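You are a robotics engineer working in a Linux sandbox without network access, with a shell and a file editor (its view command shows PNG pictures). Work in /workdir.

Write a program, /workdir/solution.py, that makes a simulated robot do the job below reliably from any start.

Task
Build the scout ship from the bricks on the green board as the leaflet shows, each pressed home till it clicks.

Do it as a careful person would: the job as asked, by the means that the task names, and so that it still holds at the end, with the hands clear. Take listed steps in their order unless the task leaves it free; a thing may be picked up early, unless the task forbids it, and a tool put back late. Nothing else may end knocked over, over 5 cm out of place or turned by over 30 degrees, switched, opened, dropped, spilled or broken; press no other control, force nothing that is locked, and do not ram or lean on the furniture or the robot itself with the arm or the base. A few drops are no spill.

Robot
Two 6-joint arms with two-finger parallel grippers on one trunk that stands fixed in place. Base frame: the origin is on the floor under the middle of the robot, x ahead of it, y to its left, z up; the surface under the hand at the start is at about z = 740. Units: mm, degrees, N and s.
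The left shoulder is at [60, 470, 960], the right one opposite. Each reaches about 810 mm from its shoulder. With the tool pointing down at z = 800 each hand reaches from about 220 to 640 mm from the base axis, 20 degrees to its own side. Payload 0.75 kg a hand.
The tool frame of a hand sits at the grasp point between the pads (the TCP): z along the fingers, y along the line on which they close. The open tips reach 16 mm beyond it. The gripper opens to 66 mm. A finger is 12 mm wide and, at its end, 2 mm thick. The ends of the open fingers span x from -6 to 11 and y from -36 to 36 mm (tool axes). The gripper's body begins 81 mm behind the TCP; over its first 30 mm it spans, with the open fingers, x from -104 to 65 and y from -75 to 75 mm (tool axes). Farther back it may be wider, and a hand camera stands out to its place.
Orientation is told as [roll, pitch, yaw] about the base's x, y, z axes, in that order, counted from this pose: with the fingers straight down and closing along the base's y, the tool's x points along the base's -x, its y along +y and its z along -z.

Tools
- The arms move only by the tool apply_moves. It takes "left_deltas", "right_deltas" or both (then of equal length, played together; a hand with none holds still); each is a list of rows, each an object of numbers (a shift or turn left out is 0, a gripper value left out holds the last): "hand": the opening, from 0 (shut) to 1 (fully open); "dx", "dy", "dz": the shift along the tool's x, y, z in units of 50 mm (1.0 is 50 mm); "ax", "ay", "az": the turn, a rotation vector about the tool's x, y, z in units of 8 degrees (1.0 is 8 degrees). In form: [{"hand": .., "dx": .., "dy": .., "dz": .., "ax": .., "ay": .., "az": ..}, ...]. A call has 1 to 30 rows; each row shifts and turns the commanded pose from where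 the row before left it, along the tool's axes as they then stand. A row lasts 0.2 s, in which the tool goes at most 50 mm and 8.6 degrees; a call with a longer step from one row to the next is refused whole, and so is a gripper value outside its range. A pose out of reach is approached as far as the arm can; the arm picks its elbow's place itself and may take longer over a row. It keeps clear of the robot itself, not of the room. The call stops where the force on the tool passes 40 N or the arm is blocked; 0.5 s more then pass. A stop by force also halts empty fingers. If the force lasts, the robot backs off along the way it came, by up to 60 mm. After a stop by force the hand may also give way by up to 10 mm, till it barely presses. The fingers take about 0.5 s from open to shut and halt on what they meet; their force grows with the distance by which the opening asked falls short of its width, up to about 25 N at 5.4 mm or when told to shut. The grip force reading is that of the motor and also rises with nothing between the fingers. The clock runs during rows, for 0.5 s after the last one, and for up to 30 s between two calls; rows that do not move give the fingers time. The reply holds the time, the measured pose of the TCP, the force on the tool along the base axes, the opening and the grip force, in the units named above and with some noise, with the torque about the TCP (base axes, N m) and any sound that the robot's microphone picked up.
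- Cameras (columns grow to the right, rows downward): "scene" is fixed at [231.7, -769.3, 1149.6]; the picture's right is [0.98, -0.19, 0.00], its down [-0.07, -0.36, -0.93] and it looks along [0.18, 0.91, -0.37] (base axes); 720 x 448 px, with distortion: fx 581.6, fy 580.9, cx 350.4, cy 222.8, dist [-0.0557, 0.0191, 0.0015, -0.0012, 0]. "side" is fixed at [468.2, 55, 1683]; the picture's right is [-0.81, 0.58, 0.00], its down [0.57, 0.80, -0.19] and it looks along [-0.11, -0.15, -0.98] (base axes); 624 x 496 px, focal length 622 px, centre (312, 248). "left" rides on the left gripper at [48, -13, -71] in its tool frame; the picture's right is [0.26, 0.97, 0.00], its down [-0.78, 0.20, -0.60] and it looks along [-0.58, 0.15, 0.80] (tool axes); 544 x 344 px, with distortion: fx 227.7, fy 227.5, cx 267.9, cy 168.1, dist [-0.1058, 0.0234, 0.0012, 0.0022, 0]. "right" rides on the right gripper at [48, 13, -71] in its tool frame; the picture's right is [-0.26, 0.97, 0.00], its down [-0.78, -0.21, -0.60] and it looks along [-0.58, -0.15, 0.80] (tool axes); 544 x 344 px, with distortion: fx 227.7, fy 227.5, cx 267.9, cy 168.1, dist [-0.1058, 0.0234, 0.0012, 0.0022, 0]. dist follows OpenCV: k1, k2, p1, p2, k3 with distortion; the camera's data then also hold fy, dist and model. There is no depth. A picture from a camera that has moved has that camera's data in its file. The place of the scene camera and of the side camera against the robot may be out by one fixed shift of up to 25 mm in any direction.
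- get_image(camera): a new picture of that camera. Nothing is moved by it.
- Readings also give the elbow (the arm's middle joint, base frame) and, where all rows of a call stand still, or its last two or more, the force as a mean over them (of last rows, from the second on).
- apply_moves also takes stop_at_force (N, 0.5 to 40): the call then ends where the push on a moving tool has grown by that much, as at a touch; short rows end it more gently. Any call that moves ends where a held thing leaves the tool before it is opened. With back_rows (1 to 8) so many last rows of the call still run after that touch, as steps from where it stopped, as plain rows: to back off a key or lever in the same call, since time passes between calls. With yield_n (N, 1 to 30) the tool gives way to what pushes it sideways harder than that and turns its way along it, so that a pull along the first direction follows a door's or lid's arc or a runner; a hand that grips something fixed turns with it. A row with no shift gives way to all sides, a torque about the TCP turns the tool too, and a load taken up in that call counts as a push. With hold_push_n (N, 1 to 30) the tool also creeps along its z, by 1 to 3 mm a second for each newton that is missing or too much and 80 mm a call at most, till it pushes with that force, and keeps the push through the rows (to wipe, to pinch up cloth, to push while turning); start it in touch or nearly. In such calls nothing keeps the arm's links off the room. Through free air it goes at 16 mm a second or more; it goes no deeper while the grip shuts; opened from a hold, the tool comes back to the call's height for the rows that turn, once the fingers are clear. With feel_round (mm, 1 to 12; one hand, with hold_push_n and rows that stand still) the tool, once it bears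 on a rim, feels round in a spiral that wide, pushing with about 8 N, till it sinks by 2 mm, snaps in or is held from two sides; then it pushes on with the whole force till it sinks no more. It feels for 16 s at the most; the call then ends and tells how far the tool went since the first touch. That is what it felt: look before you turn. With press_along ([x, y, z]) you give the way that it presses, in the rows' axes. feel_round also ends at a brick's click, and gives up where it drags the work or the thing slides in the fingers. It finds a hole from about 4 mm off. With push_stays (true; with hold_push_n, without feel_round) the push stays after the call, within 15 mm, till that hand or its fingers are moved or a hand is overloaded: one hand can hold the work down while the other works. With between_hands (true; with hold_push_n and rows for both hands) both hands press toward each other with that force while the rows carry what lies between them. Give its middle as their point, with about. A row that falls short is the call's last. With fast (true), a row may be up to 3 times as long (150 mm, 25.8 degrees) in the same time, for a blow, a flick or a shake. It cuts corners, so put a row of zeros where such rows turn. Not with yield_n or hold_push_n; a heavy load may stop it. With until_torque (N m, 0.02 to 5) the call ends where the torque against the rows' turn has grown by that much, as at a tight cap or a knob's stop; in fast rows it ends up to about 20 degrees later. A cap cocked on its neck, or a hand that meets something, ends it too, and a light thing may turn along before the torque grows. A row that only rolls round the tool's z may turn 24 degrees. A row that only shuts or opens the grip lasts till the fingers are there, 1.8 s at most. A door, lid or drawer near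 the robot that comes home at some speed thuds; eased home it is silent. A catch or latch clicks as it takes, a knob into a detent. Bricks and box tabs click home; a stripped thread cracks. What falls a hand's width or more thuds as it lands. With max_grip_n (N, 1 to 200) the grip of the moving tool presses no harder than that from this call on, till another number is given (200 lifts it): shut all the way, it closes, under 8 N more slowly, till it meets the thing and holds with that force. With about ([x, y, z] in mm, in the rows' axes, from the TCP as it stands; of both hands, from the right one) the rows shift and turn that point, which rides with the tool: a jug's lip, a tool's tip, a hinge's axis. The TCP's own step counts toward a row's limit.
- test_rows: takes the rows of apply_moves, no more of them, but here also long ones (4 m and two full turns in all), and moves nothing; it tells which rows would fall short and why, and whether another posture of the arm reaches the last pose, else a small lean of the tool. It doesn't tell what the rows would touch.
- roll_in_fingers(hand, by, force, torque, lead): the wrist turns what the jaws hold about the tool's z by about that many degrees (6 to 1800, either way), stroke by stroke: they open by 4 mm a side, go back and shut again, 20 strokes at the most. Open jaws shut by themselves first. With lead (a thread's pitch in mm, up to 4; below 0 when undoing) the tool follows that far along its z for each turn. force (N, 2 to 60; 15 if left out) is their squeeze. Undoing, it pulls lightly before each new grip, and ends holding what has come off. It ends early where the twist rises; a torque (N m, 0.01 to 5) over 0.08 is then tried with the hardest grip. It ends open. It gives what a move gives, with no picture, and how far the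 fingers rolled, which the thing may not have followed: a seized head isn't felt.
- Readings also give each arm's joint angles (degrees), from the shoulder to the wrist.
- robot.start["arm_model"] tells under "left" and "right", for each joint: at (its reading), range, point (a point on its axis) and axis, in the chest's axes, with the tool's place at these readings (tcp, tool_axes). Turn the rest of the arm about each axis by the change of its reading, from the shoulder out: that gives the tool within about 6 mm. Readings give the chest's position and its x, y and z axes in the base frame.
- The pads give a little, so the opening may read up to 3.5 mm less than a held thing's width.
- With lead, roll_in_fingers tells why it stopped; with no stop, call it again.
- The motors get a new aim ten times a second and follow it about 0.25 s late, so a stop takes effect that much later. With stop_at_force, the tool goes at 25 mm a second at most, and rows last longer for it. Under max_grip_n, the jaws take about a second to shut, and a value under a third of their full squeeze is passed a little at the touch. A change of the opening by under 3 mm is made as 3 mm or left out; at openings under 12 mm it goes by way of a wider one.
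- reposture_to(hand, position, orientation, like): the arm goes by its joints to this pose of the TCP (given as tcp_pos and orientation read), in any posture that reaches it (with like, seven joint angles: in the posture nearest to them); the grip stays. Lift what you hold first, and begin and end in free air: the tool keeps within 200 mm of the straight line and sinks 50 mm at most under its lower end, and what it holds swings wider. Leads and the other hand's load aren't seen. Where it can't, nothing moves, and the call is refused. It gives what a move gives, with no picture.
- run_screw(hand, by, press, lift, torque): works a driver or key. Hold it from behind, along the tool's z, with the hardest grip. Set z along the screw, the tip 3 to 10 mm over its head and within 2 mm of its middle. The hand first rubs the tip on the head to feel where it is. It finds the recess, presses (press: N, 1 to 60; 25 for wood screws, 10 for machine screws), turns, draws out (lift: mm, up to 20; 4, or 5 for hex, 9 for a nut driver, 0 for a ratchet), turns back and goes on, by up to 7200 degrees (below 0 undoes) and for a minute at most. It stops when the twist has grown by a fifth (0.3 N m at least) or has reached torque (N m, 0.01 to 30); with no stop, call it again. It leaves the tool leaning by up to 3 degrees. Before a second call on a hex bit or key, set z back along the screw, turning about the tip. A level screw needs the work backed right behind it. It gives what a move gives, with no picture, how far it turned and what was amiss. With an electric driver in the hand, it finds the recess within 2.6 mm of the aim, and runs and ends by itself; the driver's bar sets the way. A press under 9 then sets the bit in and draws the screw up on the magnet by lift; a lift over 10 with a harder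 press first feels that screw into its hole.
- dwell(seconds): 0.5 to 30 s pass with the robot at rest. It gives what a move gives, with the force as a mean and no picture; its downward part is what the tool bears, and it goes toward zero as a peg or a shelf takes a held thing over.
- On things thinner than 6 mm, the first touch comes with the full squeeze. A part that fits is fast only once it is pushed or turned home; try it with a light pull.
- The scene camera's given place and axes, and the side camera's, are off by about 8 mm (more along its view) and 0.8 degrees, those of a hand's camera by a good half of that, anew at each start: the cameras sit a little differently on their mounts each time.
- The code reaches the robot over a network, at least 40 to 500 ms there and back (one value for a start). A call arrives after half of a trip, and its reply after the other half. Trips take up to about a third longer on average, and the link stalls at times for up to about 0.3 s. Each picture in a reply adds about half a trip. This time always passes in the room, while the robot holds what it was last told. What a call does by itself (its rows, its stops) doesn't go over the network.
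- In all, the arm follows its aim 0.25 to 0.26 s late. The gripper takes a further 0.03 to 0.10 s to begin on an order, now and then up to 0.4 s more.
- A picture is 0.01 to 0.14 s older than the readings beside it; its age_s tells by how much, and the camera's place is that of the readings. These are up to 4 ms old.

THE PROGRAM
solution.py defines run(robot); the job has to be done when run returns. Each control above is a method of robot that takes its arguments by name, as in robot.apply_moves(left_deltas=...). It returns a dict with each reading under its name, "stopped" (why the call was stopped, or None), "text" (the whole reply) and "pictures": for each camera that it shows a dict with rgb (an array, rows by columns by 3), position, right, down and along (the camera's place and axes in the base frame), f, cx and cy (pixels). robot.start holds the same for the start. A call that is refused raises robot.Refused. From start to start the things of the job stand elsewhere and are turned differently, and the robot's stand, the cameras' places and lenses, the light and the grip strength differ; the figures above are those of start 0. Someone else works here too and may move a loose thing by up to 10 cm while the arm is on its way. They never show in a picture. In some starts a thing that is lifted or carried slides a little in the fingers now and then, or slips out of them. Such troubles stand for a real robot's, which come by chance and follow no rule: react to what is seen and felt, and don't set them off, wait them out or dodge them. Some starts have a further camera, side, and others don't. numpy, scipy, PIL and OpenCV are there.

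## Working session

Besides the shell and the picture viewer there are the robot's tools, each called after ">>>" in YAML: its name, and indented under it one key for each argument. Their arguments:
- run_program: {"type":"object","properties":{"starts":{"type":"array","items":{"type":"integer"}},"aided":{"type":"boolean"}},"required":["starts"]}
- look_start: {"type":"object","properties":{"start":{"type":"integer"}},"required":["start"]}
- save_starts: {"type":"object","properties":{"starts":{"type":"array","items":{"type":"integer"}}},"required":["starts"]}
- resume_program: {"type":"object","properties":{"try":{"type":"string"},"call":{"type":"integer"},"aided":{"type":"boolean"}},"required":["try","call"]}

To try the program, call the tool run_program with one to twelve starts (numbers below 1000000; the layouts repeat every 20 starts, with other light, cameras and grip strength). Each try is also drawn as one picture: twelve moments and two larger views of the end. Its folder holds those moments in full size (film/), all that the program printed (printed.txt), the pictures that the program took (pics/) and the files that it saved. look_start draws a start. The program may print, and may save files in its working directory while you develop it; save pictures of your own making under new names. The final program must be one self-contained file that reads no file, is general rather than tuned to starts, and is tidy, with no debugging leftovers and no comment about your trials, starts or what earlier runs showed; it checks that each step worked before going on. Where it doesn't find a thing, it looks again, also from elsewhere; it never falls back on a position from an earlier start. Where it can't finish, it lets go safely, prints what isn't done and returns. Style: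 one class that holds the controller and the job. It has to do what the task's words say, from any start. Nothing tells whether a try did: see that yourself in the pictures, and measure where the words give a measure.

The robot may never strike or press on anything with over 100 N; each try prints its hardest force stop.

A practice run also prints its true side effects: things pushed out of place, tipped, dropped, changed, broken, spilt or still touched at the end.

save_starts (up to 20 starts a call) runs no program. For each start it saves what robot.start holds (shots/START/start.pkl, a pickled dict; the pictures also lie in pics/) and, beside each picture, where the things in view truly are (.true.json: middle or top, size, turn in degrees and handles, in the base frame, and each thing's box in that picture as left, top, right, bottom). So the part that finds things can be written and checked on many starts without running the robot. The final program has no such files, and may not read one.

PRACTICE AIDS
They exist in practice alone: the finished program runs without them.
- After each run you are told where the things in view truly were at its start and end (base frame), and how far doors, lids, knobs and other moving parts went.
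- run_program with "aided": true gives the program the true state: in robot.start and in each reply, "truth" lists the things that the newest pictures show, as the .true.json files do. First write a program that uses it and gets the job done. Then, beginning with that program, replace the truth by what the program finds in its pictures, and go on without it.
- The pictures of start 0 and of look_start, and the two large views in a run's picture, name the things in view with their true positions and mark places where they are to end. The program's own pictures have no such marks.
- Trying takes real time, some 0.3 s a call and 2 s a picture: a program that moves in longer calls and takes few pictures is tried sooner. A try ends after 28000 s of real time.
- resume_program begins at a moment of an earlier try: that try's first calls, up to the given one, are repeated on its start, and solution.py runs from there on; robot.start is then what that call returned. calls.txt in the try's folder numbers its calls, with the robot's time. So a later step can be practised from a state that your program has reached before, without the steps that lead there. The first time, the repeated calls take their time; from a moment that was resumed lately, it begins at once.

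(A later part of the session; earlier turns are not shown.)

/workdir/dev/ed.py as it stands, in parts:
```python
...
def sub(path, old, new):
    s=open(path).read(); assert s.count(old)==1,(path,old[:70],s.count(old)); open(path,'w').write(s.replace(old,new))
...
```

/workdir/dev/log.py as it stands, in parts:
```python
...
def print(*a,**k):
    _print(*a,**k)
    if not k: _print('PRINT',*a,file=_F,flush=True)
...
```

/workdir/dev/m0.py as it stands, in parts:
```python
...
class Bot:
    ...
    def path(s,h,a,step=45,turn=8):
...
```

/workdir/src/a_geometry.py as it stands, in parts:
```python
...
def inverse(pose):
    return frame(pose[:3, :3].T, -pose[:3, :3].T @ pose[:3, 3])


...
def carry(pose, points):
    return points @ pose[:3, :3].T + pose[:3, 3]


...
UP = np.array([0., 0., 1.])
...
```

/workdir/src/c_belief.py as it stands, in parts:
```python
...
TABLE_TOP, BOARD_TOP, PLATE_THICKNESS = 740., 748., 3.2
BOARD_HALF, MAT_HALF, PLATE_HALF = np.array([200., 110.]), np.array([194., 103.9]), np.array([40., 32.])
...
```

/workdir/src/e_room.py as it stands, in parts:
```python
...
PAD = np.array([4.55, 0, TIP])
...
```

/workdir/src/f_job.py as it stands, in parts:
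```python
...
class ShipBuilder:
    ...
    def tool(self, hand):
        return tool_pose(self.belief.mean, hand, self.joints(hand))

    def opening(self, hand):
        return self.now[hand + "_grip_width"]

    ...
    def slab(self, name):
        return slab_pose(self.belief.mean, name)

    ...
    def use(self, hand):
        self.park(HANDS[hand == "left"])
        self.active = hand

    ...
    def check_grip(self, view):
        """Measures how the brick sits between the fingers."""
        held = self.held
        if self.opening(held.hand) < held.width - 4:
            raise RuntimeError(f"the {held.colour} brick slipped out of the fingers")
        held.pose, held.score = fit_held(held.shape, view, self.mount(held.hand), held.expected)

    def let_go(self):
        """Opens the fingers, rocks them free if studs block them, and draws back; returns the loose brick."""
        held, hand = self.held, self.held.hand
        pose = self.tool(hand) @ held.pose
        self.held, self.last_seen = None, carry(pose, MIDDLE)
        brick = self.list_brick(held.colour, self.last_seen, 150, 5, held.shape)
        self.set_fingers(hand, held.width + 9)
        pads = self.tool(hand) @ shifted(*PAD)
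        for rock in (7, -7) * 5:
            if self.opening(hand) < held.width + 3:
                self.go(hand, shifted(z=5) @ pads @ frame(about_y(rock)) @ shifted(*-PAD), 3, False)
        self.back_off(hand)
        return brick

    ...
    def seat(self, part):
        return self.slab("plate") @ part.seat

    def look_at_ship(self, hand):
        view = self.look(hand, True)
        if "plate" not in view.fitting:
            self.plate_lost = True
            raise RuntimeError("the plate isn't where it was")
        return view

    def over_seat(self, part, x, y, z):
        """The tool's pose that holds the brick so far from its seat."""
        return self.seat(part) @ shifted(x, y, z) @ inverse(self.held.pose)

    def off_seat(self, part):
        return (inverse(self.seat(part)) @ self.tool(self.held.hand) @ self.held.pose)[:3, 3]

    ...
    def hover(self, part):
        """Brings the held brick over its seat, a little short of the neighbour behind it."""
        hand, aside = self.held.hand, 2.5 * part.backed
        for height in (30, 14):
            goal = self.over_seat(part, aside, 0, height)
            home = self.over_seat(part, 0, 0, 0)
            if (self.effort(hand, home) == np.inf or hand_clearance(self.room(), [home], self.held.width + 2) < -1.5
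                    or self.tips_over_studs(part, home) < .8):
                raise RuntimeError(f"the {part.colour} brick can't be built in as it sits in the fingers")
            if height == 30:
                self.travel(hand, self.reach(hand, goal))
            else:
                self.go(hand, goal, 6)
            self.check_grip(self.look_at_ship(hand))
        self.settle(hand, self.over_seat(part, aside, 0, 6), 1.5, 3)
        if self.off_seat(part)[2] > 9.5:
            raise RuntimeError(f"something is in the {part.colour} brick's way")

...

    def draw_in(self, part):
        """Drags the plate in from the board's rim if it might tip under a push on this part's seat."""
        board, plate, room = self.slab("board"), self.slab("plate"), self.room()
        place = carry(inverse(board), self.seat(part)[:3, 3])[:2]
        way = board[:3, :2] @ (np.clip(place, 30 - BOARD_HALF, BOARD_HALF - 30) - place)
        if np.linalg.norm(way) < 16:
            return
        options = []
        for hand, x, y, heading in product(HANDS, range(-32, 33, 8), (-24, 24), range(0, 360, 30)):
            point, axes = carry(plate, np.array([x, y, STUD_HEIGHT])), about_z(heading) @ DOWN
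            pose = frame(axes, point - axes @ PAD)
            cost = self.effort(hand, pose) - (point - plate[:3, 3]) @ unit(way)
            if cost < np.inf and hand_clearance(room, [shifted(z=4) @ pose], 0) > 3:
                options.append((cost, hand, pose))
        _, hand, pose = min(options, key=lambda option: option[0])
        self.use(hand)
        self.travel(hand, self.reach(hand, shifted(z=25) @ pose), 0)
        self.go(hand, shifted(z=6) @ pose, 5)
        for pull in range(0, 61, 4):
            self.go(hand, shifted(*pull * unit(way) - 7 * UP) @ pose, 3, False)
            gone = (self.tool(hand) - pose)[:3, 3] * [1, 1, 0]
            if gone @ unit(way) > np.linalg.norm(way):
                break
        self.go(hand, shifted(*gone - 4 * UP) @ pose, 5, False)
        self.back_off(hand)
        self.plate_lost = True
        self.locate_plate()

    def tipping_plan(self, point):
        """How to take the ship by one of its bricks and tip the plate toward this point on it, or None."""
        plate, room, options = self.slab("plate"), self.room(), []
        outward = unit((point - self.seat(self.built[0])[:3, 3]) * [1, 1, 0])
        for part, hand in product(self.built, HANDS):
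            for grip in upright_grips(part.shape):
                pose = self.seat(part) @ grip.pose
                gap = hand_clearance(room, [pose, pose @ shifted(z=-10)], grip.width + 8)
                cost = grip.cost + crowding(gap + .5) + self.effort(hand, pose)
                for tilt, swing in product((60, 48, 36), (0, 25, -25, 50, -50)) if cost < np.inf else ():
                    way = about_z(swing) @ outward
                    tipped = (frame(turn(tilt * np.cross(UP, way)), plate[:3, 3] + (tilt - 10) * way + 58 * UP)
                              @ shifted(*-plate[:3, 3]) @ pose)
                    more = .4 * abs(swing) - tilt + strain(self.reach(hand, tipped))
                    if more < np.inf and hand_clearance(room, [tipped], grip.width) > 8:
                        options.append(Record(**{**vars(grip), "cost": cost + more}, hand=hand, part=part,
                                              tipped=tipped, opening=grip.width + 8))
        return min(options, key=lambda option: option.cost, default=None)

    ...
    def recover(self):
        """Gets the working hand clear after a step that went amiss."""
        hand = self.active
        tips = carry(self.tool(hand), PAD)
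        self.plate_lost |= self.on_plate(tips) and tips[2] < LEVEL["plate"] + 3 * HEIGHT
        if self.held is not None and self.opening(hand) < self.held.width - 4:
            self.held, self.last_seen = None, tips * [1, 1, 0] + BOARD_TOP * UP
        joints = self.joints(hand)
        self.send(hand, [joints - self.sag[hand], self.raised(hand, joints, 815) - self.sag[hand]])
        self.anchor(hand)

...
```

```bash
cd /workdir && cut -c1-130 runs/053_start135/o.txt | sed -n 148,172p;  echo ...; cut -c1-130 runs/053_start135/o.txt | sed -n 215,250p; echo ...;  cut -c1-130 runs/053_start135/o.txt | sed -n 305,400p
```

```text
      t=248 [-3.45  0.01  1.35  0.26  0.04  0.01] [-1.0, -0.1, 1.1] 14.8
      t=249 [ 2.46  0.24  1.8   0.45  0.24 -0.78] [-0.2, 1.2, 1.7] 14.8
      t=250 [ 2.52  0.15  1.8   0.46  0.24 -0.68] [1.3, -0.3, 2.0] 14.8
      t=251 [ 0.21  0.34  1.58  0.46  0.14 -0.49] [0.8, -0.2, 1.5] 14.8
      t=252 [ 0.1   0.34  1.56  0.46  0.04 -0.39] [0.5, -1.4, 3.3] 14.8
      t=253 [-1.78  0.77  1.57  0.46  0.05 -0.29] [1.2, -0.2, 4.0] 14.8
      t=254 [-1.84  0.83  1.57  0.46  0.05 -0.18] [-2.1, -1.1, 2.2] 14.8
      t=254 [-1.82  0.76  1.58  0.46  0.15 -0.18] [0.0, 0.6, 2.0] 14.8
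      t=255 [-1.85  0.78  1.6   0.46  0.25 -0.28] [-0.6, 1.0, 4.0] 14.8
      t=256 [-1.48  0.83  1.6   0.56  0.25 -0.18] [-0.4, 2.3, 4.7] 14.8
  slid t=256 [-0.6  0. ] [-1.48  0.83  1.6 ] [-0.4, 2.3, 4.7]
      t=257 [-1.28  0.71  1.5   0.46  0.25 -0.28] [-1.1, -1.0, 8.6] 14.8
      t=258 [-1.14  0.69  1.5   0.46  0.24 -0.28] [0.8, -0.3, 15.5] 14.8
      t=260 [-0.87  0.53  0.9   0.46  0.24 -0.29] [1.4, 1.2, 20.3] 14.8
      t=261 [-0.92  0.66 -0.    0.56  0.24 -0.39] [0.8, 1.4, 20.9] 14.8
      t=262 [-0.85  0.56 -0.47  0.65  0.44 -0.39] [1.9, 2.6, 24.2] 14.8
      t=264 [-0.71  0.31 -1.39  0.65  0.34 -0.79] [2.8, 2.8, 25.6] 14.8
      t=265 [-0.64  0.22 -1.39  0.65  0.34 -0.69] [2.7, 4.1, 33.1] 14.8
      t=266 [-0.72  0.16 -1.49  0.65  0.34 -0.69] [2.8, 3.8, 29.8] 14.8
      t=267 [-1.21 -0.88 -1.51  0.25  0.34 -0.49] [0.2, 0.7, -0.2] 14.8
  pushed t=267 3.0 [-1.21 -0.88 -1.51  0.25  0.34 -0.49] clicks 1
LET_GO t=267
    fingers 25 24.8 z 755.64
      t=269 [-0.03 -1.03 18.  ] [1.3, 1.2, -2.0] 24.8
PRESS t=269
...
      t=296 [-0.13  1.83  1.48  0.31 -0.3   0.1 ] [5.0, 0.2, 9.9] 14.8
      t=296 [-0.22  1.69  1.58  0.4  -0.3  -0.3 ] [4.6, -0.8, 7.0] 14.8
      t=297 [-0.65  1.42  1.46  0.3  -0.4  -0.2 ] [4.0, -2.3, 7.7] 14.8
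      t=298 [-10.99   0.04   1.58  -0.2   -0.1    0.7 ] [0.0, -2.5, 8.0] 14.8
  slid t=298 [-0.8  0.7] [-10.99   0.04   1.58] [0.0, -2.5, 8.0]
  view 40 t=298 r {'b': (29, 34), 'p': (60, 60)} [483.37 -59.23 -89.84 397.05 -64.01 -38.15] 8
      seen [-0.07  1.52  1.75 -0.2  -0.07  1.09]
      t=300 [-0.11  1.61  1.65 -0.03 -0.16 -0.02] [0.7, -0.8, 12.2] 14.8
      t=300 [-0.09  1.68  1.75  0.17 -0.15 -0.02] [1.4, -0.1, 11.3] 14.8
      t=301 [-0.09  1.68  1.75  0.17 -0.15 -0.02] [1.1, -0.6, 9.7] 14.8
      t=302 [-0.11  1.55  1.75  0.17 -0.15 -0.12] [1.9, 0.3, 9.6] 14.8
      t=303 [-0.11  1.56  1.75  0.17 -0.15 -0.22] [2.7, -0.4, 6.4] 14.8
      t=304 [-0.19  1.49  1.75  0.17 -0.15 -0.12] [5.3, 2.2, 11.1] 14.8
      t=305 [-0.2   1.39  1.65  0.27 -0.15 -0.12] [4.8, 3.6, 9.7] 14.8
      t=306 [-0.96 -0.41  1.31 -0.23 -0.26 -0.22] [3.3, 0.2, 6.5] 14.8
      t=306 [-1.17 -0.32  1.21 -0.23 -0.26 -0.12] [-0.8, -1.6, 7.8] 14.8
      t=307 [-1.23 -0.24  1.31 -0.23 -0.26 -0.12] [-2.7, -3.3, 6.7] 14.8
      t=308 [-1.24 -0.06  1.13 -0.13 -0.16 -0.02] [-2.1, -3.6, 10.5] 14.8
      t=309 [-1.27 -0.06  1.14 -0.13 -0.06 -0.02] [-4.0, -4.3, 7.9] 14.8
      t=310 [-1.33  0.06  1.14 -0.03 -0.06 -0.02] [-3.5, -3.4, 4.2] 14.8
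      t=311 [-0.94  2.3   1.16  0.57 -0.15 -0.02] [-1.5, -0.1, 4.9] 14.8
      t=312 [-0.69  1.71  1.17  0.37 -0.05 -0.12] [-1.1, -1.0, 2.8] 14.8
  slid t=312 [-0.8  0.7] [-0.69  1.71  1.17] [-1.1, -1.0, 2.8]
      t=313 [-0.49  1.61  1.07  0.37 -0.05 -0.12] [2.2, 1.3, 16.0] 14.8
    t=314 ['heard: click']
      t=314 [-0.43  1.44  0.16  0.47 -0.05 -0.13] [1.3, 1.2, 17.3] 14.8
      t=315 [-0.88  1.02  0.17  0.17  0.04 -0.12] [-1.3, -2.0, 2.6] 14.8
  pushed t=315 1.0 [-0.88  1.02  0.17  0.17  0.04 -0.12] clicks 2
LET_GO t=315
    fingers 25 24.8 z 754.87
      t=317 [-2.66 -0.31 16.23] [0.8, 0.0, -2.5] 24.8
  view 41 t=317 r {'b': (39, 45), 'p': (73, 73)} [483.34 -59.26 -89.84 396.74 -62.81 -37.95] 8
      seen [-1.6  -1.08 16.11]
  showing 41 0.96
  SNAP add 243
===== orange [24.  0.  0.] t=317
...
      t=396 [ 2.19  0.77  1.55  0.32 -0.28 -0.26] [2.0, -1.2, 5.6] 14.8
      t=397 [ 2.19  0.76  1.55  0.32 -0.28 -0.16] [1.9, -1.2, 4.4] 14.8
      t=398 [-12.3    2.43   1.59   0.52  -0.07   1.13] [0.8, 1.7, 0.3] 14.8
  slid t=398 [-0.6  0. ] [-12.3    2.43   1.59] [0.8, 1.7, 0.3]
  view 53 t=398 r {'b': (32, 37), 'p': (55, 55)} [483.13 -59.22 -89.89 387.56 -54.08 -36.72] 8
      seen [ 0.3   0.12  1.77  0.49 -0.05 -0.29]
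      t=399 [-3.    2.54  4.28  0.69 -0.13  0.02] [-2.4, -3.6, 1.4] 14.8
      t=400 [-2.92  2.59  4.28  0.69 -0.13  0.12] [-0.3, 0.4, -0.4] 14.8
      t=401 [-1.21  2.89  3.98  0.8  -0.13  0.01] [1.2, 1.1, 0.1] 14.8
      t=402 [-1.17  1.65  2.57  0.7  -0.14  0.01] [1.1, 1.9, 0.2] 14.8
      t=402 [ 1.14  1.23  2.26  0.6  -0.14 -0.19] [0.9, 0.4, -0.3] 14.8
      t=404 [-1.9   0.1   2.14  0.3  -0.15  0.12] [-1.8, -2.6, 0.4] 14.8
      t=404 [-1.72  2.09  2.15  0.7  -0.24  0.01] [0.6, 2.2, 0.7] 14.8
      t=405 [ 0.11  1.06  2.06  0.49 -0.14 -0.19] [-1.3, -2.4, 1.0] 14.8
      t=406 [-0.03  0.88  1.94  0.4  -0.25 -0.08] [-1.3, -1.9, 0.8] 14.8
      t=407 [-0.13 -0.07  1.84  0.3  -0.15  0.02] [1.1, 0.6, 2.9] 14.8
      t=408 [-3.9   1.4   2.27  0.4  -0.04  0.32] [-3.0, -2.2, 0.3] 14.8
      t=409 [-3.28  2.    2.86  0.49 -0.14  0.12] [-2.1, -2.7, 1.1] 14.8
      t=410 [-0.72  1.8   2.86  0.49 -0.14 -0.08] [-0.4, -1.0, 0.2] 14.8
      t=410 [ 0.34  1.72  2.86  0.49 -0.14 -0.18] [-0.1, 0.1, 0.7] 14.8
      t=412 [ 0.04  1.34  2.14  0.5  -0.24 -0.09] [-0.6, -0.9, 0.1] 14.8
  slid t=412 [-0.6  0. ] [0.04 1.34 2.14] [-0.6, -0.9, 0.1]
      t=413 [-0.91  0.72  1.74  0.4  -0.25  0.01] [-2.7, -2.7, 9.6] 14.8
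      t=414 [-0.72  0.77  1.65  0.4  -0.15  0.02] [0.4, -0.6, 19.3] 14.8
      t=415 [-0.69  0.99  1.16  0.59 -0.14 -0.09] [0.0, -0.5, 19.8] 14.8
      t=417 [-0.61  1.02  0.85  0.49 -0.15 -0.09] [-1.6, -0.8, 21.8] 14.8
      t=418 [-0.44  0.93  0.27  0.49 -0.05 -0.19] [-1.1, -0.4, 24.8] 14.8
      t=419 [-0.38  0.85 -0.23  0.49 -0.05 -0.09] [1.3, 0.6, 25.1] 14.8
      t=420 [-0.25  0.7  -0.74  0.49 -0.05 -0.19] [3.1, 1.9, 27.0] 14.8
      t=422 [-0.19  0.62 -1.04  0.49 -0.05 -0.19] [1.7, 1.8, 31.3] 14.8
      t=423 [-1.33 -0.72 -0.96  0.09 -0.05 -0.18] [0.1, 0.3, 0.0] 14.8
  pushed t=423 3.18 [-1.33 -0.72 -0.96  0.09 -0.05 -0.18] clicks 2
LET_GO t=423
    fingers 25 24.8 z 755.07
      t=425 [-1.09  0.97 17.66] [2.1, 1.4, -2.5] 24.8
PRESS t=425
  view 54 t=425 r {'b': (43, 48), 'p': (68, 68)} [483.12 -59.23 -89.89 385.36 -49.24 -35.43] 9
      seen [ 3.61 -2.17 17.86]
  showing 54 0.98
  spot [-0.4 -4. ]
  view 55 t=425 r {'b': (42, 47), 'p': (68, 68)} [483.11 -59.24 -89.89 385.3  -49.24 -35.47] 9
      seen [ 3.69 -2.08 18.  ]
  showing 55 0.98
  spot [-0.4 -4. ]
    close goal z 757.5
      t=428 [ 0.07 -4.06  4.97] [-2.0, -3.0, 0.3] 24.8
      t=429 [ 0.6  -2.9  -1.05] [-0.2, -0.9, 1.1] 24.8
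      t=430 [-0.   -2.3  -3.25] [-0.5, -0.6, 0.1] 24.8
      t=431 [-0.37 -2.3  -3.65] [-0.4, -0.3, -0.3] 24.8
    fingers 0 15.5 z 759.15
    fingers 0 14.8 z 759.56
  view 56 t=435 r {'b': (37, 42), 'p': (61, 61)} [483.09 -59.25 -89.89 385.39 -48.99 -35.47] 8
  grip 56 27 [-5.17  0.01 -0.71] 14.8
  lifted True
  SNAP build_in 345
HOVER t=435
  view 57 t=437 r {'b': (36, 42), 'p': (60, 60)} [483.09 -59.27 -89.89 385.35 -49.49 -35.32] 8
      seen [ 3.01  0.63 31.59 -0.12 -0.13 -0.18]
  grip 57 27 [-5.18  0.14 -0.48] 14.8
      t=438 [ 3.33  2.46 14.84  0.49 -0.01  0.26] [-0.2, 0.9, 0.3] 14.8
  view 58 t=438 r {'b': (33, 39), 'p': (54, 54)} [483.1  -59.27 -89.89 385.51 -49.35 -35.49] 8
      seen [ 3.27  2.36 14.43  0.48  0.04  0.44]
  grip 58 26 [-5.43  0.54 -0.81] 14.8
      t=440 [2.32 0.92 4.1  0.16 0.09 0.02] [-0.5, -0.8, 1.1] 14.8
LAND t=440
      t=442 [ 2.74  1.39  0.5   0.36 -0.01 -0.19] [0.1, -0.2, 12.0] 14.8
      t=443 [ 2.71  1.37  0.49  0.46 -0.11 -0.1 ] [-1.7, -1.4, 10.2] 14.8
  landed [2.09 1.36 1.7 ] inhand [-4.8  -0.66] [-1.7, -1.4, 10.2]
      t=443 [ 1.95  1.39  1.7   0.46 -0.11 -0.1 ] [2.8, 1.8, 5.8] 14.8
      t=444 [ 2.01  1.3   1.7   0.46 -0.11 -0.2 ] [2.6, 0.4, 5.2] 14.8
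      t=445 [ 1.93  1.25  1.7   0.45 -0.11 -0.3 ] [3.7, 1.0, 5.7] 14.8
      t=446 [ 1.82  1.26  1.69  0.45 -0.21 -0.4 ] [2.7, -1.7, 5.7] 14.8
      t=447 [ 1.86  1.26  1.68  0.46 -0.31 -0.3 ] [5.2, 0.8, 6.0] 14.8
      t=448 [ 1.82  1.24  1.68  0.56 -0.41 -0.3 ] [5.0, -0.8, 6.5] 14.8
      t=449 [ 0.06  1.1   1.88  0.56 -0.41  0.1 ] [3.8, -1.6, 4.8] 14.8
      t=450 [-2.49  0.98  1.77  0.46 -0.41  0.3 ] [3.7, -1.3, 4.1] 14.8
      t=450 [-3.5   0.53  1.78  0.36 -0.21  0.3 ] [1.6, -0.5, 1.3] 14.8
      t=451 [-3.05 -0.45  1.67  0.06 -0.11  0.21] [-3.0, -3.5, 0.9] 14.8
      t=452 [-2.26 -0.01  1.88  0.05 -0.11 -0.09] [-2.6, -3.3, 0.6] 14.8
      t=453 [ 1.3   0.08  2.38  0.16 -0.11 -0.19] [-1.9, -0.9, 0.2] 14.8
      t=454 [-3.69  1.55  2.3   0.35 -0.01  0.21] [-1.3, -2.1, 1.7] 14.8
      t=455 [-3.65  1.59  1.9   0.45 -0.1   0.2 ] [1.5, 0.8, 5.2] 14.8
      t=456 [-3.63  1.73  1.8   0.45 -0.1   0.1 ] [-1.1, 0.1, 7.2] 14.8
  slid t=456 [-0.8  0.7] [-3.63  1.73  1.8 ] [-1.1, 0.1, 7.2]
  view 59 t=456 r {'b': (28, 35), 'p': (56, 56)} [483.08 -59.3  -89.89 380.76 -46.93 -36.64] 8
      seen [ 1.57  3.    2.08  0.44 -0.06  1.26]
      t=457 [ 1.77  2.87  2.09  0.71 -0.05  0.05] [3.5, 1.9, 8.7] 14.8
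      t=458 [ 1.76  2.81  2.09  0.9  -0.04 -0.26] [5.6, 4.1, 7.5] 14.8
      t=459 [ 1.8   2.81  2.08  0.9  -0.14 -0.26] [4.4, 3.4, 6.6] 14.8
      t=460 [ 1.78  2.67  2.08  0.9  -0.14 -0.26] [5.9, 3.8, 6.2] 14.8
      t=461 [ 1.79  2.52  2.08  0.9  -0.24 -0.36] [5.6, 2.5, 6.9] 14.8
      t=462 [ 1.29  1.59  2.06  0.7  -0.25 -0.16] [4.9, 1.3, 5.1] 14.8
      t=463 [ 1.07  1.3   2.07  0.6  -0.15 -0.16] [4.1, 0.4, 5.0] 14.8
      t=463 [ 0.44  0.93  1.96  0.5  -0.15 -0.16] [6.4, 1.3, 6.0] 14.8
  slid t=464 [-0.8  0.7] [-16.6   -0.85   2.04] [0.0, -2.4, 3.7]
  view 60 t=464 r {'b': (29, 35), 'p': (53, 53)} [483.08 -59.36 -89.89 366.41 -37.07 -41.57] 8
```

```bash
cd /workdir && grep -n "BOARD_HALF =\|PLATE_HALF =\|BOARD_HALF,.*=" src/*.py; cut -c1-130 runs/053_start135/o.txt | sed -n 400,774p | grep -v "^      t=" | grep -v "^      seen\|fingers\|  grip\|close goal" | head -150; cat dev/log.py | sed -n 1,140p
```

```text
src/c_belief.py:4:BOARD_HALF, MAT_HALF, PLATE_HALF = np.array([200., 110.]), np.array([194., 103.9]), np.array([40., 32.])
  view 60 t=464 r {'b': (29, 35), 'p': (53, 53)} [483.08 -59.36 -89.89 366.41 -37.07 -41.57] 8
  slid t=473 [-0.8  0.7] [-23.03  -2.64   1.47] [-0.7, 0.9, 0.4]
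  view 61 t=473 r {'b': (31, 35)} [483.08 -59.36 -89.89 366.41 -37.07 -41.57] 8
PRINT orange brick: the plate isn't where it was
LET_GO t=473
PRESS t=476
  view 62 t=476 r {'b': (52, 58)} [483.01 -59.34 -89.89 366.41 -37.07 -41.57] 9
PRINT orange brick: the plate isn't where it was
RECOVER t=476
LOCATE_PLATE t=478
  view 63 t=479 r {'b': (114, 116)} [483.05 -59.3  -89.88 366.44 -37.02 -41.57] 9
  view 64 t=484 r {'b': (114, 116)} [482.97 -59.31 -89.89 366.38 -37.   -41.57] 9
  view 65 t=486 r {'b': (102, 109)} [ 482.99  -59.05  -89.93  340.47 -206.81  -90.  ] 11
  view 66 t=488 r {'b': (96, 104)} [ 482.88  -59.14  -89.94  340.47 -206.81   90.  ] 11
  view 67 t=496 l {'b': (130, 137)} [ 482.75  -59.04  -89.92  340.47 -206.81   90.  ] 11
  view 68 t=498 l {'b': (149, 154)} [ 482.58  -59.05  -89.89  340.47 -206.81   90.  ] 11
  view 69 t=501 l {'b': (28, 35), 'p': (80, 127)} [482.35 -58.62 -89.85 344.04 -26.2  -39.86] 12
  showing 69 0.95
LOCATE_PLATE t=547
  view 70 t=548 r {'b': (119, 126)} [482.46 -58.56 -89.84 344.12 -26.16 -39.86] 12
  view 71 t=552 r {'b': (120, 138)} [482.56 -58.49 -89.85 344.2  -26.12 -39.86] 12
  view 72 t=554 r {'b': (104, 112), 'p': (98, 136)} [482.62 -58.44 -89.85 374.76  -8.29 -35.02] 10
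  showing 72 0.94
  view 73 t=556 r {'b': (70, 97), 'p': (59, 109)} [482.69 -58.45 -89.85 374.67  -8.06 -34.98] 10
  view 74 t=559 r {'b': (87, 97), 'p': (89, 136)} [482.77 -58.36 -89.86 374.9   -7.67 -35.35] 10
  fit orange [394.67 -20.38 757.67] (23, True, 0, -35, 'slope', 999)
TAKE t=559 orange right cost 3 open 30 tooltilt 0 q [53. 55. 56. -1. 69. 87.] want [ -5.35   0.   -20.6    0.     0.     0.  ]
  view 75 t=563 r {'b': (43, 51), 'p': (37, 66)} [482.87 -58.31 -89.84 375.18  -7.65 -35.35] 10
  view 76 t=575 r {'b': (29, 38)} [482.87 -58.31 -89.85 375.18  -7.66 -35.36] 9
  lifted False
  held [ -6.16   0.   -21.03   0.    -0.93   0.  ] 14.8
LET_GO t=579
PRESS t=581
  view 77 t=581 r {'b': (37, 46), 'p': (45, 68)} [482.85 -58.33 -89.85 373.48  -8.55 -38.41] 7
  showing 77 0.98
  spot [0.  2.8]
    t=597 ['stopped in row 3 (right hand): the force on the tool passed its limit at 43 N (the readings are from after the stop); 
  pushed t=597 inf [-1.88  1.36  0.77] clicks 2
  view 78 t=600 r {'b': (37, 47), 'p': (51, 75)} [482.84 -58.36 -89.85 373.66  -8.56 -38.94] 7
  showing 78 0.96
  spot [-0.8  2.8]
    t=615 ['stopped in row 3 (right hand): the force on the tool passed its limit at 46 N (the readings are from after the stop); 
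  pushed t=615 inf [-3.04  4.5   0.81] clicks 2
  view 79 t=618 r {'b': (37, 47), 'p': (54, 79)} [482.83 -58.38 -89.85 371.1   -8.84 -36.33] 7
  showing 79 0.96
  spot [1.6 4.8]
  view 80 t=618 r {'b': (38, 48), 'p': (51, 78)} [482.82 -58.4  -89.85 371.19  -8.81 -36.52] 8
  showing 80 0.63
  spot [-1.6  4.8]
  view 81 t=630 r {'b': (29, 39), 'p': (38, 60)} [482.82 -58.4  -89.85 371.23  -8.85 -36.28] 7
  lifted True
  SNAP build_in 501
HOVER t=630
RECOVER t=630
  SNAP set_down 503
SET_DOWN t=632
  view 82 t=634 r {'b': (48, 48), 'p': (0, 0)} [483.01 -58.44 -89.84 371.13  -8.87 -36.23] 7
LET_GO t=638
  view 83 t=641 r {'b': (74, 80), 'p': (41, 51)} [482.99 -58.47 -89.84 370.81  -8.51 -36.57] 7
  view 84 t=645 r {'b': (89, 89), 'p': (15, 32)} [483.08 -58.5  -89.84 370.59  -8.3  -36.43] 7
  fit orange [428.14 -83.39 752.91] (101, True, 0, -40, 'slope', 999)
TAKE t=645 orange right cost 1 open 30 tooltilt 0 q [46. 50. 68. -2. 63. 85.] want [ -5.35   0.   -20.6    0.     0.     0.  ]
  view 85 t=650 r {'b': (56, 56), 'p': (0, 0)} [483.1  -58.49 -89.84 370.6   -8.3  -36.42] 7
  view 86 t=661 r {'b': (44, 44), 'p': (0, 0)} [483.15 -58.46 -89.84 370.62  -8.31 -36.42] 6
  lifted True
  held [ -5.63   0.   -20.68   0.    -1.35  -0.  ] 14.8
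  SNAP build_in 527
HOVER t=661
  view 87 t=662 r {'b': (28, 36), 'p': (36, 58)} [483.09 -58.49 -89.85 371.31  -8.37 -36.59] 6
  view 88 t=664 r {'b': (29, 37), 'p': (29, 54)} [483.1  -58.48 -89.85 371.31  -8.37 -36.59] 6
PRINT orange brick: the plate isn't where it was
RECOVER t=664
LOCATE_PLATE t=667
  view 89 t=668 r {'b': (90, 100)} [483.14 -58.42 -89.83 371.38  -8.3  -36.61] 6
    t=671 ['heard: thud', 'stopped in row 8 (right hand): the held thing left the tool; the commanded pose is now the measured one
PRINT orange brick: the right hand was stopped on its way
RECOVER t=671
LOCATE_PLATE t=673
  view 90 t=674 r {'b': (128, 137)} [483.21 -58.3  -89.84 371.4   -8.35 -36.59] 6
  view 91 t=678 r {'b': (105, 113)} [483.26 -58.17 -89.85 371.43  -8.33 -36.58] 6
  view 92 t=680 r {'b': (37, 47), 'p': (83, 125)} [483.34 -58.24 -89.86 370.55  -7.36 -35.05] 6
  showing 92 0.97
  view 93 t=682 r {'b': (96, 107), 'p': (85, 123)} [483.44 -58.25 -89.85 370.38  -7.14 -34.75] 7
  view 94 t=687 r {'b': (108, 129), 'p': (53, 72)} [483.52 -58.29 -89.84 370.59  -7.6  -35.12] 7
  view 95 t=689 r {'b': (99, 117), 'p': (40, 58)} [483.53 -58.36 -89.83 370.66  -7.76 -35.33] 7
  view 96 t=692 r {'b': (78, 96), 'p': (40, 74)} [483.62 -58.36 -89.82 370.56  -7.69 -35.04] 7
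  fit orange [426.26 -61.25 752.79] (125, True, 0, 24, 'slope', 999)
TAKE t=692 orange right cost 1 open 30 tooltilt 0 q [48. 54. 60. -1. 67. 23.] want [ -5.35   0.   -20.6    0.     0.     0.  ]
  view 97 t=697 r {'b': (30, 35), 'p': (38, 61)} [483.63 -58.38 -89.83 370.65  -7.78 -35.36] 7
  view 98 t=706 r {'b': (27, 34), 'p': (40, 64)} [483.64 -58.34 -89.84 370.67  -7.95 -35.47] 6
  lifted True
  held [ -3.2   -0.   -20.5   -0.    -0.23  -0.  ] 14.8
  SNAP build_in 563
HOVER t=706
  view 99 t=709 r {'b': (28, 38), 'p': (38, 58)} [483.7  -58.34 -89.84 372.33  -8.23 -35.66] 6
  view 100 t=711 r {'b': (28, 37), 'p': (29, 52)} [483.7  -58.33 -89.84 372.33  -8.23 -35.66] 6
PRINT orange brick: the plate isn't where it was
RECOVER t=711
LOCATE_PLATE t=713
  view 101 t=714 r {'b': (93, 99)} [483.67 -58.2  -89.83 372.44  -8.29 -35.7 ] 6
  view 102 t=719 r {'b': (68, 73)} [483.66 -58.21 -89.83 372.44  -8.29 -35.7 ] 6
  view 103 t=721 r {'b': (49, 56), 'p': (81, 92)} [483.77 -58.21 -89.85 370.81  -8.63 -35.55] 6
  showing 103 0
  view 104 t=723 r {'b': (55, 61), 'p': (81, 87)} [483.77 -58.21 -89.84 370.56  -8.3  144.42] 6
  showing 104 0.0
  view 105 t=730 l {'b': (122, 130)} [483.84 -58.01 -89.87 370.64  -8.21 144.4 ] 6
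  view 106 t=733 l {'b': (140, 143)} [483.81 -57.92 -89.86 370.6   -8.18 144.41] 6
  view 107 t=735 l {'b': (56, 67), 'p': (89, 129)} [483.77 -57.88 -89.85 371.79  -8.97 -37.51] 6
  showing 107 0.9
  SNAP set_down 584
SET_DOWN t=735
  view 108 t=739 r {'b': (61, 61), 'p': (0, 0)} [483.63 -57.72 -89.91 371.72  -8.88 -37.54] 6
LET_GO t=742
  view 109 t=751 r {'b': (116, 116), 'p': (0, 0)} [483.65 -57.64 -89.92 371.72  -8.86 -37.55] 7
  view 110 t=755 r {'b': (138, 147)} [483.71 -57.58 -89.92 371.77  -8.84 -37.55] 7
  fit orange [ 413.99 -216.3   753.09] (119, True, 0, 21, 'slope', 999)
LOCATE_PLATE t=755
  view 111 t=758 r {'b': (111, 117)} [483.7  -57.57 -89.9  371.76  -8.84 -37.54] 7
  view 112 t=762 r {'b': (148, 157)} [483.75 -57.6  -89.9  371.78  -8.84 -37.54] 7
  view 113 t=764 r {'b': (126, 136), 'p': (85, 136)} [483.65 -57.62 -89.88 370.91  -7.47 -36.45] 8
  showing 113 0.95
TAKE t=764 orange right cost 1 open 30 tooltilt 0 q [36. 35. 99. -1. 47. 14.] want [ -5.35   0.   -20.6    0.     0.     0.  ]
  view 114 t=768 r {'b': (69, 69), 'p': (0, 0)} [483.65 -57.55 -89.9  370.91  -7.53 -36.44] 8
  view 115 t=780 r {'b': (58, 61), 'p': (0, 0)} [483.68 -57.52 -89.9  370.92  -7.53 -36.44] 7
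  lifted True
  held [ -3.18   0.   -16.82   0.    -0.73  -0.  ] 14.8
  SNAP build_in 616
HOVER t=780
RECOVER t=780
  SNAP set_down 618
SET_DOWN t=782
  view 116 t=783 r {'b': (62, 62), 'p': (0, 0)} [483.66 -57.52 -89.9  370.92  -7.54 -36.44] 7
LET_GO t=787
  view 117 t=792 r {'b': (116, 116), 'p': (0, 0)} [483.65 -57.49 -89.91 370.91  -7.53 -36.44] 8
  view 118 t=796 r {'b': (40, 40), 'p': (0, 0)} [483.69 -57.46 -89.91 370.93  -7.53 -36.44] 8
  fit orange [ 413.81 -216.17  752.94] (91, True, 0, 20, 'slope', 999)
TAKE t=796 orange right cost 1 open 30 tooltilt 0 q [36. 35. 99. -1. 47. 15.] want [ -5.35   0.   -20.6    0.     0.     0.  ]
  view 119 t=801 r {'b': (68, 68), 'p': (0, 0)} [483.73 -57.44 -89.91 370.96  -7.53 -36.44] 8
  view 120 t=810 r {'b': (63, 63), 'p': (0, 0)} [483.68 -57.4  -89.92 370.95  -7.52 -36.44] 7
  lifted True
  held [ -4.98   0.   -20.82   0.     0.13  -0.  ] 14.8
  SNAP build_in 640
HOVER t=810
  view 121 t=812 r {'b': (27, 34), 'p': (34, 58)} [483.69 -57.4  -89.94 370.95  -7.52 -36.44] 7
PRINT orange brick: the plate isn't where it was
RECOVER t=812
LOCATE_PLATE t=815
  view 122 t=816 r {'b': (91, 97)} [483.65 -57.36 -89.92 371.1   -7.49 -36.5 ] 7
  view 123 t=821 r {'b': (67, 72)} [483.66 -57.37 -89.92 371.1   -7.51 -36.5 ] 7
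  view 124 t=823 r {'b': (47, 47)} [ 483.63  -57.24  -89.94  343.66 -219.87 -102.  ] 8

# ---- development only
import pickle, traceback, time
np.set_printoptions(precision=2,suppress=True,linewidth=200)
_F=open('o.txt','w')
def P(*a): print(*a,file=_F,flush=True)
_PICS=[]
def heading_of(pose): return np.degrees(np.arctan2(pose[1, 0], pose[0, 0]))
def _wrap(name,after):
    f=getattr(ShipBuilder,name)
    def g(s,*a,**k):
        r=f(s,*a,**k); after(s,r,*a,**k); return r
    setattr(ShipBuilder,name,g)
def _digested(s,r,v,*a,**k):
    v.n=len(_PICS)
    d={k:getattr(v,k) for k in('hand','joints','opening','focal','centre','lens','pose')}; d['rgb']=v.rgb.astype(np.uint8)
    d.update(t=s.now['t'],mat=s.mat[v.hand],mount=s.mount(v.hand),mean=s.belief.mean.copy(),held=None if s.held is None else(s.held.colour,[k for k in SHAPES if SHAPES[k] is s.held.shape][0],s.held.pose.copy()),built=len(s.built),loose=[(b.colour,b.centre,b.pose) for b in s.loose])
    _PICS.append(v.n); pickle.dump(d,open(f'v{v.n:03d}.pkl','wb'))
    P(f"  view {v.n} t={s.now['t']:.0f}",v.hand[0],{k[0]:(int(t.hits),int(t.free)) for k,t in getattr(v,'fits',{}).items()},s.belief.mean[42:],len(s.loose))
_wrap('digest',_digested)
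def _fitted(s,r,b,vs):
    P('  fit',b.colour,b.centre,None if r is None else(round(r),b.flat,round(tilt_of(b.pose)),round(heading_of(b.pose)),b.shape.kind,round(min(b.odds,999))))
_wrap('fit',_fitted)
def sound(s): return [l for l in s.now['text'].split('\n') if ':' not in l or l.split(':')[0] not in s.now]
def sound(s): return [l for l in s.now['text'].split('\n') if not l.startswith(('t:','stops so','left_','right_','chest','left joints','right joints'))]
def _T(s): return f"t={s.now['t']:.0f}"
def _tr(s,col):
    return [(t['name'][:18],t['centre'],t.get('yaw'),t.get('tilt')) for t in s.now.get('truth',[]) if t['name'].startswith(col)]
_hear0=ShipBuilder.hear
def _hear(s,r):
    _hear0(s,r); z=sound(s)
    if s.now['t']>1700: raise SystemError('abort')
    if 'pictures' in r and r['pictures'] and len(_PICS)>1: z=[l for l in z if 'heard' in l]
    if z: P('   ',_T(s),z)
ShipBuilder.hear=_hear
def _pre(name,before):
    f=getattr(ShipBuilder,name)
    def g(s,*a,**k):
        before(s,*a,**k); return f(s,*a,**k)
    setattr(ShipBuilder,name,g)
def _adding(s,p): s.part=p; P('=====',p.colour,p.seat[:3,3],_T(s))
_pre('add',_adding)
_pre('take',lambda s,b,g:P('TAKE',_T(s),b.colour,g.hand,'cost',round(g.cost),'open',round(g.opening),'tooltilt',round(180-tilt_of(g.brick_pose@g.pose)),'q',s.reach(g.hand,g.brick_pose@g.pose).round(),'want',step_between(frame(DOWN),inverse(g.pose))))
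_wrap('take',lambda s,r,b,g:P('  held',step_between(frame(DOWN),s.held.pose),s.opening(g.hand)))
_wrap('spot',lambda s,r,p,g:P('  spot',r[:2]))
_wrap('lift',lambda s,r:P('  lifted',r))
_wrap('showing',lambda s,r,v,p:P('  showing',v.n,round(r,2)))
_wrap('set_fingers',lambda s,r,h,w,**k:P('    fingers',round(w),s.opening(h),'z',round(carry(s.tool(h),PAD)[2],2)))
_pre('close_on',lambda s,b,p,g:P('    close goal z',round(carry(p@g.pose,PAD)[2],2)))
_wrap('tipping_plan',lambda s,r,p:P('TIP',_T(s),p,r and (r.hand,r.part.colour,round(r.cost),round(180-tilt_of(r.tipped)))))
for _n in('locate_plate','set_down','hover','land','press','let_go','recover'): _pre(_n,lambda s,*a,_n=_n:P(_n.upper(),_T(s)))
def _where(s,h):
    if not hasattr(s,'part'): return None
    T=inverse(s.seat(s.part))@s.tool(h)
    o=step_between(np.eye(4),T@s.held.pose) if s.held else carry(T,PAD)-[0,0,11.3]
    return o if np.abs(o[:2]).max()<15 else None
def _sent(s,r,h,*a,**k):
    o=_where(s,h)
    if o is not None and o[2]<20: P('     ',_T(s),o,s.now[h+'_contact_force'],s.opening(h))
_wrap('send',_sent)
def _seen(s,r,h,n=False):
    if n: P('      seen',_where(s,h))
_wrap('look',_seen)
_wrap('check_grip',lambda s,r,v:P('  grip',v.n,round(s.held.score),np.r_[(carry(s.held.pose,MIDDLE)-carry(s.held.expected,MIDDLE))[::2],step_between(s.held.expected,s.held.pose)[4]],s.opening(s.held.hand)))
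_wrap('land',lambda s,r,p:P('  landed',s.off_seat(p),'inhand',(carry(s.held.pose,MIDDLE)-carry(s.held.expected,MIDDLE))[::2],s.now[s.held.hand+'_contact_force']))
_wrap('slide',lambda s,r,p,pl,l:P('  slid',_T(s),pl,s.off_seat(p),s.now[s.held.hand+'_contact_force']))
_wrap('push',lambda s,r,h,a,m,o:P('  pushed',_T(s),round(r,2),_where(s,h),'clicks',s.clicks))
_print=print
def print(*a,**k):
    _print(*a,**k)
    if not k: _print('PRINT',*a,file=_F,flush=True)
class _Count:
    def __init__(s,r): s._r=r; s.n=0; s.start=r.start; s.Refused=r.Refused
    def __getattr__(s,k):
        f=getattr(s._r,k)
        def g(**a): s.n+=1; return f(**a)
        return g
class _Pk(pickle.Pickler):
    def persistent_id(s,o): return 'cycle' if isinstance(o,cycle) else next((k for k in SHAPES if SHAPES[k] is o),None)
class _Un(pickle.Unpickler):
    def persistent_load(s,k): return cycle(SEEKING) if k=='cycle' else SHAPES[k]
def _snap(s,name,*a):
    d={k:v for k,v in vars(s).items() if k not in('robot','now','troubles')}
    with open(f's{s.robot.n:04d}.pkl','wb') as f: _Pk(f).dump((d,a))
    P('  SNAP',name,s.robot.n)
for _n in('add','build_in','set_down'): _pre(_n,lambda s,*a,_n=_n:_snap(s,_n,*a))
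def restore(robot,run,n):
    s=ShipBuilder(_Count(robot)); d,a=_Un(open(f'/workdir/runs/{run}/s{n:04d}.pkl','rb')).load(); vars(s).update(d); s.robot.n=n
    for k in('attempts','misses'): vars(a[0]).setdefault(k,0)
    return s,a
def _guard(name):
    f=getattr(ShipBuilder,name)
    def g(s,*a):
        try: return f(s,*a)
        except Exception: P(traceback.format_exc()); raise
    setattr(ShipBuilder,name,g)
for _n in('add','get_bearings','survey'): _guard(_n)
def run(robot):
    try: ShipBuilder(_Count(robot)).build()
    except Exception: P(traceback.format_exc()); print('EXC')
_M=open('m.txt','w')
def _m(s,tag,h,goal=None,extra=''):
    print_=_print; print_(tag,h[0],s.now['t'],*np.round(np.r_[s.aim[h],s.joints(h),np.zeros(6) if goal is None else goal,s.now[h+'_contact_force']],3),extra,file=_M,flush=True)
_wrap('send',lambda s,r,h,a,*x,**k:_m(s,'S',h,a[0],len(a)))
_wrap('drive',lambda s,r,h,g,pace=40.,grip=None,free=True:_m(s,'D' if free else 'C',h,g[-1],pace))
_wrap('set_fingers',lambda s,r,h,w,**k:_m(s,'F',h,None,w))
_wrap('picture',lambda s,r,h:_m(s,'V',h,None,0))
_wrap('anchor',lambda s,r,h:_m(s,'A',h,None,0))
def resume(robot,CASES,upto=8):
    t=robot.start['t']; run_,n=CASES[min(CASES,key=lambda k:abs(k-t))]
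    s,a=restore(robot,run_,n); _PICS.extend([0]*300); s.part=a[0]
    try:
        if len(a)>1:
            try: any(s.build_in(*a) for _ in range(3))
            except s.troubles as e: print(e); s.recover()
        s.add(a[0])
        for k in range(len(s.built),upto): s.add(make_part(k))
        print('done',len(s.built))
    except Exception: P(traceback.format_exc()); print('EXC')
```

```bash
cd /workdir && tail -75 runs/053_start135/o.txt | grep -v "^      t=\|^      seen\|  grip\|close goal\|File\|^    [a-z]*\.\|\^\^" | cut -c1-170 | head -40; echo; for r in 046 047 048 053; do for d in runs/${r}_start*; do python3 - "$d" <<'E'
import re,sys
d=sys.argv[1]; n=0; big=[]
for l in open(d+'/o.txt'):
    m=re.match(r'\s+slid t=(\d+) \[.*?\] \[(.*?)\]',l)
    if m:
        v=[float(x) for x in m.group(2).split()]; n+=1
        if (v[0]**2+v[1]**2)**.5>5: big.append((int(m.group(1)),round(v[0]),round(v[1])))
if big: print(d,n,big)
E
done; done
```

```text
  view 139 t=891 r {'b': (67, 72)} [483.69 -57.26 -89.92 370.99  -7.09 -36.53] 8
  view 140 t=893 r {'b': (49, 56), 'p': (82, 91)} [483.75 -57.25 -89.93 370.79  -8.5  -35.66] 8
  showing 140 0
  view 141 t=894 r {'b': (46, 59), 'p': (82, 89)} [483.78 -57.26 -89.93 370.82  -9.23 144.46] 8
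  showing 141 0
  view 142 t=902 l {'b': (119, 127)} [483.72 -57.23 -89.93 370.78  -9.23 144.46] 8
  view 143 t=905 l {'b': (134, 139)} [483.7  -57.29 -89.92 370.76  -9.26 144.47] 8
  view 144 t=907 l {'b': (66, 76), 'p': (88, 127)} [483.65 -57.28 -89.92 371.58  -8.54 -37.66] 8
  showing 144 0.9
  SNAP set_down 707
SET_DOWN t=907
  view 145 t=910 r {'b': (60, 60), 'p': (0, 0)} [483.61 -57.28 -89.94 371.56  -8.53 -37.67] 8
    t=912 ['stopped in row 2 (right hand): the held thing left the tool; the commanded pose is now the measured one']
PRINT orange brick: the right hand was stopped on its way
RECOVER t=912
  SNAP set_down 712
SET_DOWN t=914
  view 146 t=915 r {'b': (23, 23), 'p': (0, 0)} [483.65 -57.21 -89.93 371.58  -8.51 -37.67] 9
PRINT orange brick: the orange brick slipped out of the fingers
RECOVER t=915
  SNAP set_down 716
SET_DOWN t=917
  view 147 t=918 r {'b': (14, 14), 'p': (0, 0)} [483.62 -57.26 -89.94 371.56  -8.52 -37.67] 9
PRINT orange brick: the orange brick slipped out of the fingers
RECOVER t=918
  SNAP set_down 720
SET_DOWN t=921
  view 148 t=922 r {'b': (14, 14), 'p': (0, 0)} [483.62 -57.26 -89.94 371.56  -8.52 -37.67] 9
PRINT orange brick: the orange brick slipped out of the fingers
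RECOVER t=922
  SNAP set_down 724
SET_DOWN t=924
  view 149 t=925 r {'b': (14, 14), 'p': (0, 0)} [483.61 -57.3  -89.94 371.55  -8.53 -37.68] 9
PRINT orange brick: the orange brick slipped out of the fingers
RECOVER t=925
Traceback (most recent call last):

runs/046_start63 11 [(690, 4, -5)]
runs/046_start66 13 [(558, 6, -1), (558, 6, -1), (586, -8, 6)]
runs/046_start70 16 [(262, -19, 0), (265, -6, 0)]
runs/046_start75 9 [(694, -8, 1)]
runs/046_start76 15 [(535, -13, -9), (589, -10, -4)]
runs/047_start103 10 [(447, -7, 6)]
runs/047_start110 13 [(461, -6, 1)]
runs/047_start115 14 [(623, -14, 2), (628, -9, 1)]
runs/047_start91 15 [(234, -7, 3)]
runs/047_start92 10 [(452, -5, -3)]
runs/047_start98 12 [(284, 5, 2), (284, 5, 1), (284, 5, 1)]
runs/048_start126 10 [(268, -5, -4)]
runs/048_start82 12 [(739, -8, 1)]
runs/053_start130 11 [(250, -12, 0)]
runs/053_start131 15 [(171, 6, 0), (171, 6, 0), (171, 6, 0), (541, -5, -8)]
runs/053_start132 9 [(411, -10, -7)]
runs/053_start135 9 [(298, -11, 0), (398, -12, 2), (464, -17, -1), (473, -23, -3)]
runs/053_start136 19 [(638, -7, -5), (648, -6, -3)]
runs/053_start139 16 [(891, 3, 7), (891, 6, 7), (891, 6, 7)]
```

```bash
cd /workdir && cat dev/ed.py && cp -r src bak/src_053 && cat > /tmp/e1.py <<'E'
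import sys; sys.path.insert(0,'dev')
from ed import *
sub(F,'''        held, hand = self.held, self.held.hand
        for _ in range(3):
            room, origin''','''        held, hand = self.held, self.held.hand
        self.use(hand)
        for _ in range(3):
            room, origin''')
sub(F,'''    def draw_in(self, part):
        """Drags the plate in from the board's rim if it might tip under a push on this part's seat."""
        board, plate, room = self.slab("board"), self.slab("plate"), self.room()
        place = carry(inverse(board), self.seat(part)[:3, 3])[:2]
        way = board[:3, :2] @ (np.clip(place, 30 - BOARD_HALF, BOARD_HALF - 30) - place)
        if np.linalg.norm(way) < 16:
            return
        options = []
''','''    def drag_plate(self, way):
        """Drags the plate this way with the shut fingertips on its studs."""
        plate, room, options = self.slab("plate"), self.room(), []
''')
sub(F,'''        for pull in range(0, 61, 4):
''','''        for pull in np.arange(0, np.linalg.norm(way) + 30, 4):
''')
sub(F,'''    def tipping_plan(self, point):
''','''    def draw_in(self, part):
        """Gets the plate away from the board's rim, over which it might tip."""
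        for _ in range(3):
            if np.linalg.norm(self.way_in(part)) > 16:
                self.drag_plate(self.way_in(part))

    def tipping_plan(self, point):
''')
sub(F,'''    def over_seat(self, part, x, y, z):
''','''    def way_in(self, part):
        """The shift that takes the plate's middle and this part's seat well inside the board's rim."""
        board, ways = self.slab("board"), []
        for pose, margin in ((self.slab("plate"), 42), (self.seat(part), 30)):
            place = carry(inverse(board), pose[:3, 3])[:2]
            ways.append(board[:3, :2] @ (np.clip(place, margin - BOARD_HALF, BOARD_HALF - margin) - place))
        return max(ways, key=np.linalg.norm)

    def check_plate(self, part):
        """Looks where the plate lies, and makes sure that the board bears it under a push on this part's seat."""
        view = self.look_at_ship(self.held.hand)
        if np.linalg.norm(self.way_in(part)) > 23:
            raise RuntimeError("the plate has got too near the board's rim")
        return view

    def over_seat(self, part, x, y, z):
''')
sub(F,'''            self.check_grip(self.look_at_ship(hand))
        self.settle''','''            self.check_grip(self.check_plate(part))
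        self.settle''')
sub(F,'''                    break
                self.look_at_ship(hand)
            if np.linalg.norm(self.off_seat(part)[:2]) > 3:''','''                    break
                self.check_plate(part)
            if np.linalg.norm(self.off_seat(part)[:2]) > 3:''')
sub(F,'''                return
            self.look_at_ship(hand)

    def spot''','''                return
            self.check_plate(part)

    def spot''')
sub(F,'''        if self.held is not None and self.opening(hand) < self.held.width - 4:
            self.held, self.last_seen = None, tips * [1, 1, 0] + BOARD_TOP * UP
''','''        if self.held is not None and self.opening(self.held.hand) < self.held.width - 4:
            self.last_seen = carry(self.tool(self.held.hand), PAD) * [1, 1, 0] + BOARD_TOP * UP
            self.held = None
''')
E
python3 /tmp/e1.py && grep -n "SNAP\|RECOVER" runs/053_start135/o.txt | head -30; cat dev/x10.py | head -30; grep -n "t=47[0-9]\|t=46[0-9]" runs/053_start135/calls.txt | head -3; head -3 runs/053_start135/calls.txt
```

```text
import re
A,B,C,D,E_,F=['/workdir/src/'+n for n in('a_geometry.py','b_vision.py','c_belief.py','d_bricks.py','e_room.py','f_job.py')]
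L='/workdir/dev/log.py'
def sub(path, old, new):
    s=open(path).read(); assert s.count(old)==1,(path,old[:70],s.count(old)); open(path,'w').write(s.replace(old,new))
def method(name, new, path=F):
    """replace a whole method / function"""
    s=open(path).read()
    m=re.search(r'^( *)def '+name+r'\(',s,re.M); assert m,name
    ind=m[1]; n=re.search(r'\n\n(?:\n(?=\S)|(?= {0,%d}\S))'%len(ind),s[m.start():])
    end=m.start()+n.start()+1 if n else len(s)
    open(path,'w').write(s[:m.start()]+new.lstrip('\n')+s[end:])
19:  SNAP add 34
40:  SNAP build_in 68
96:  SNAP add 107
110:  SNAP set_down 123
130:  SNAP build_in 157
195:  SNAP build_in 204
249:  SNAP add 243
266:  SNAP build_in 271
269:RECOVER t=353
270:  SNAP set_down 273
288:  SNAP build_in 295
359:  SNAP build_in 345
420:RECOVER t=476
523:  SNAP build_in 501
526:RECOVER t=630
527:  SNAP set_down 503
545:  SNAP build_in 527
554:RECOVER t=664
559:RECOVER t=671
580:  SNAP build_in 563
589:RECOVER t=711
604:  SNAP set_down 584
628:  SNAP build_in 616
631:RECOVER t=780
632:  SNAP set_down 618
650:  SNAP build_in 640
655:RECOVER t=812
668:  SNAP set_down 659
692:  SNAP build_in 688
697:RECOVER t=882
def run(robot):
    s,a=restore(robot,'048_start128',49); _PICS.extend([0]*300); s.part=part=a[0]; grip=a[1]
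    any(s.build_in(*a) for _ in range(3))
    b0=ShipBuilder.bear
    def bear(s,h,aim,f):
        if s.now[h+'_contact_force'][2]>35: time.sleep(6)
        b=s.now[h+'_contact_force'][2]; r=b0(s,h,aim,f); P('BEAR',b,'->',s.now[h+'_contact_force'][2],r,s.now['stopped'] is not None,round(carry(s.tool(h),PAD)[2],1)); return r
    ShipBuilder.bear=bear
    opening,pose=next(pressings(part.shape,grip.pose[:3,:3])); hand=grip.hand
    for most in (37,38,38,39,39,38.5,37.5,38):
        s.look_at_ship(hand); s.set_fingers(hand,opening)
        s.go(hand, s.seat(part) @ shifted(z=7) @ pose, 5); s.settle(hand, s.seat(part) @ shifted(z=5) @ pose, 1., 3); s.go(hand, s.seat(part) @ pose, 2, False)
        s.push(hand,s.aim[hand],most,3.5); s.back_off(hand); P('BACK',round(carry(s.tool(hand),PAD)[2],1),s.sag[hand])
1 0.8 s reposture_to
2 1.7 s reposture_to
3 4.0 s apply_moves
```

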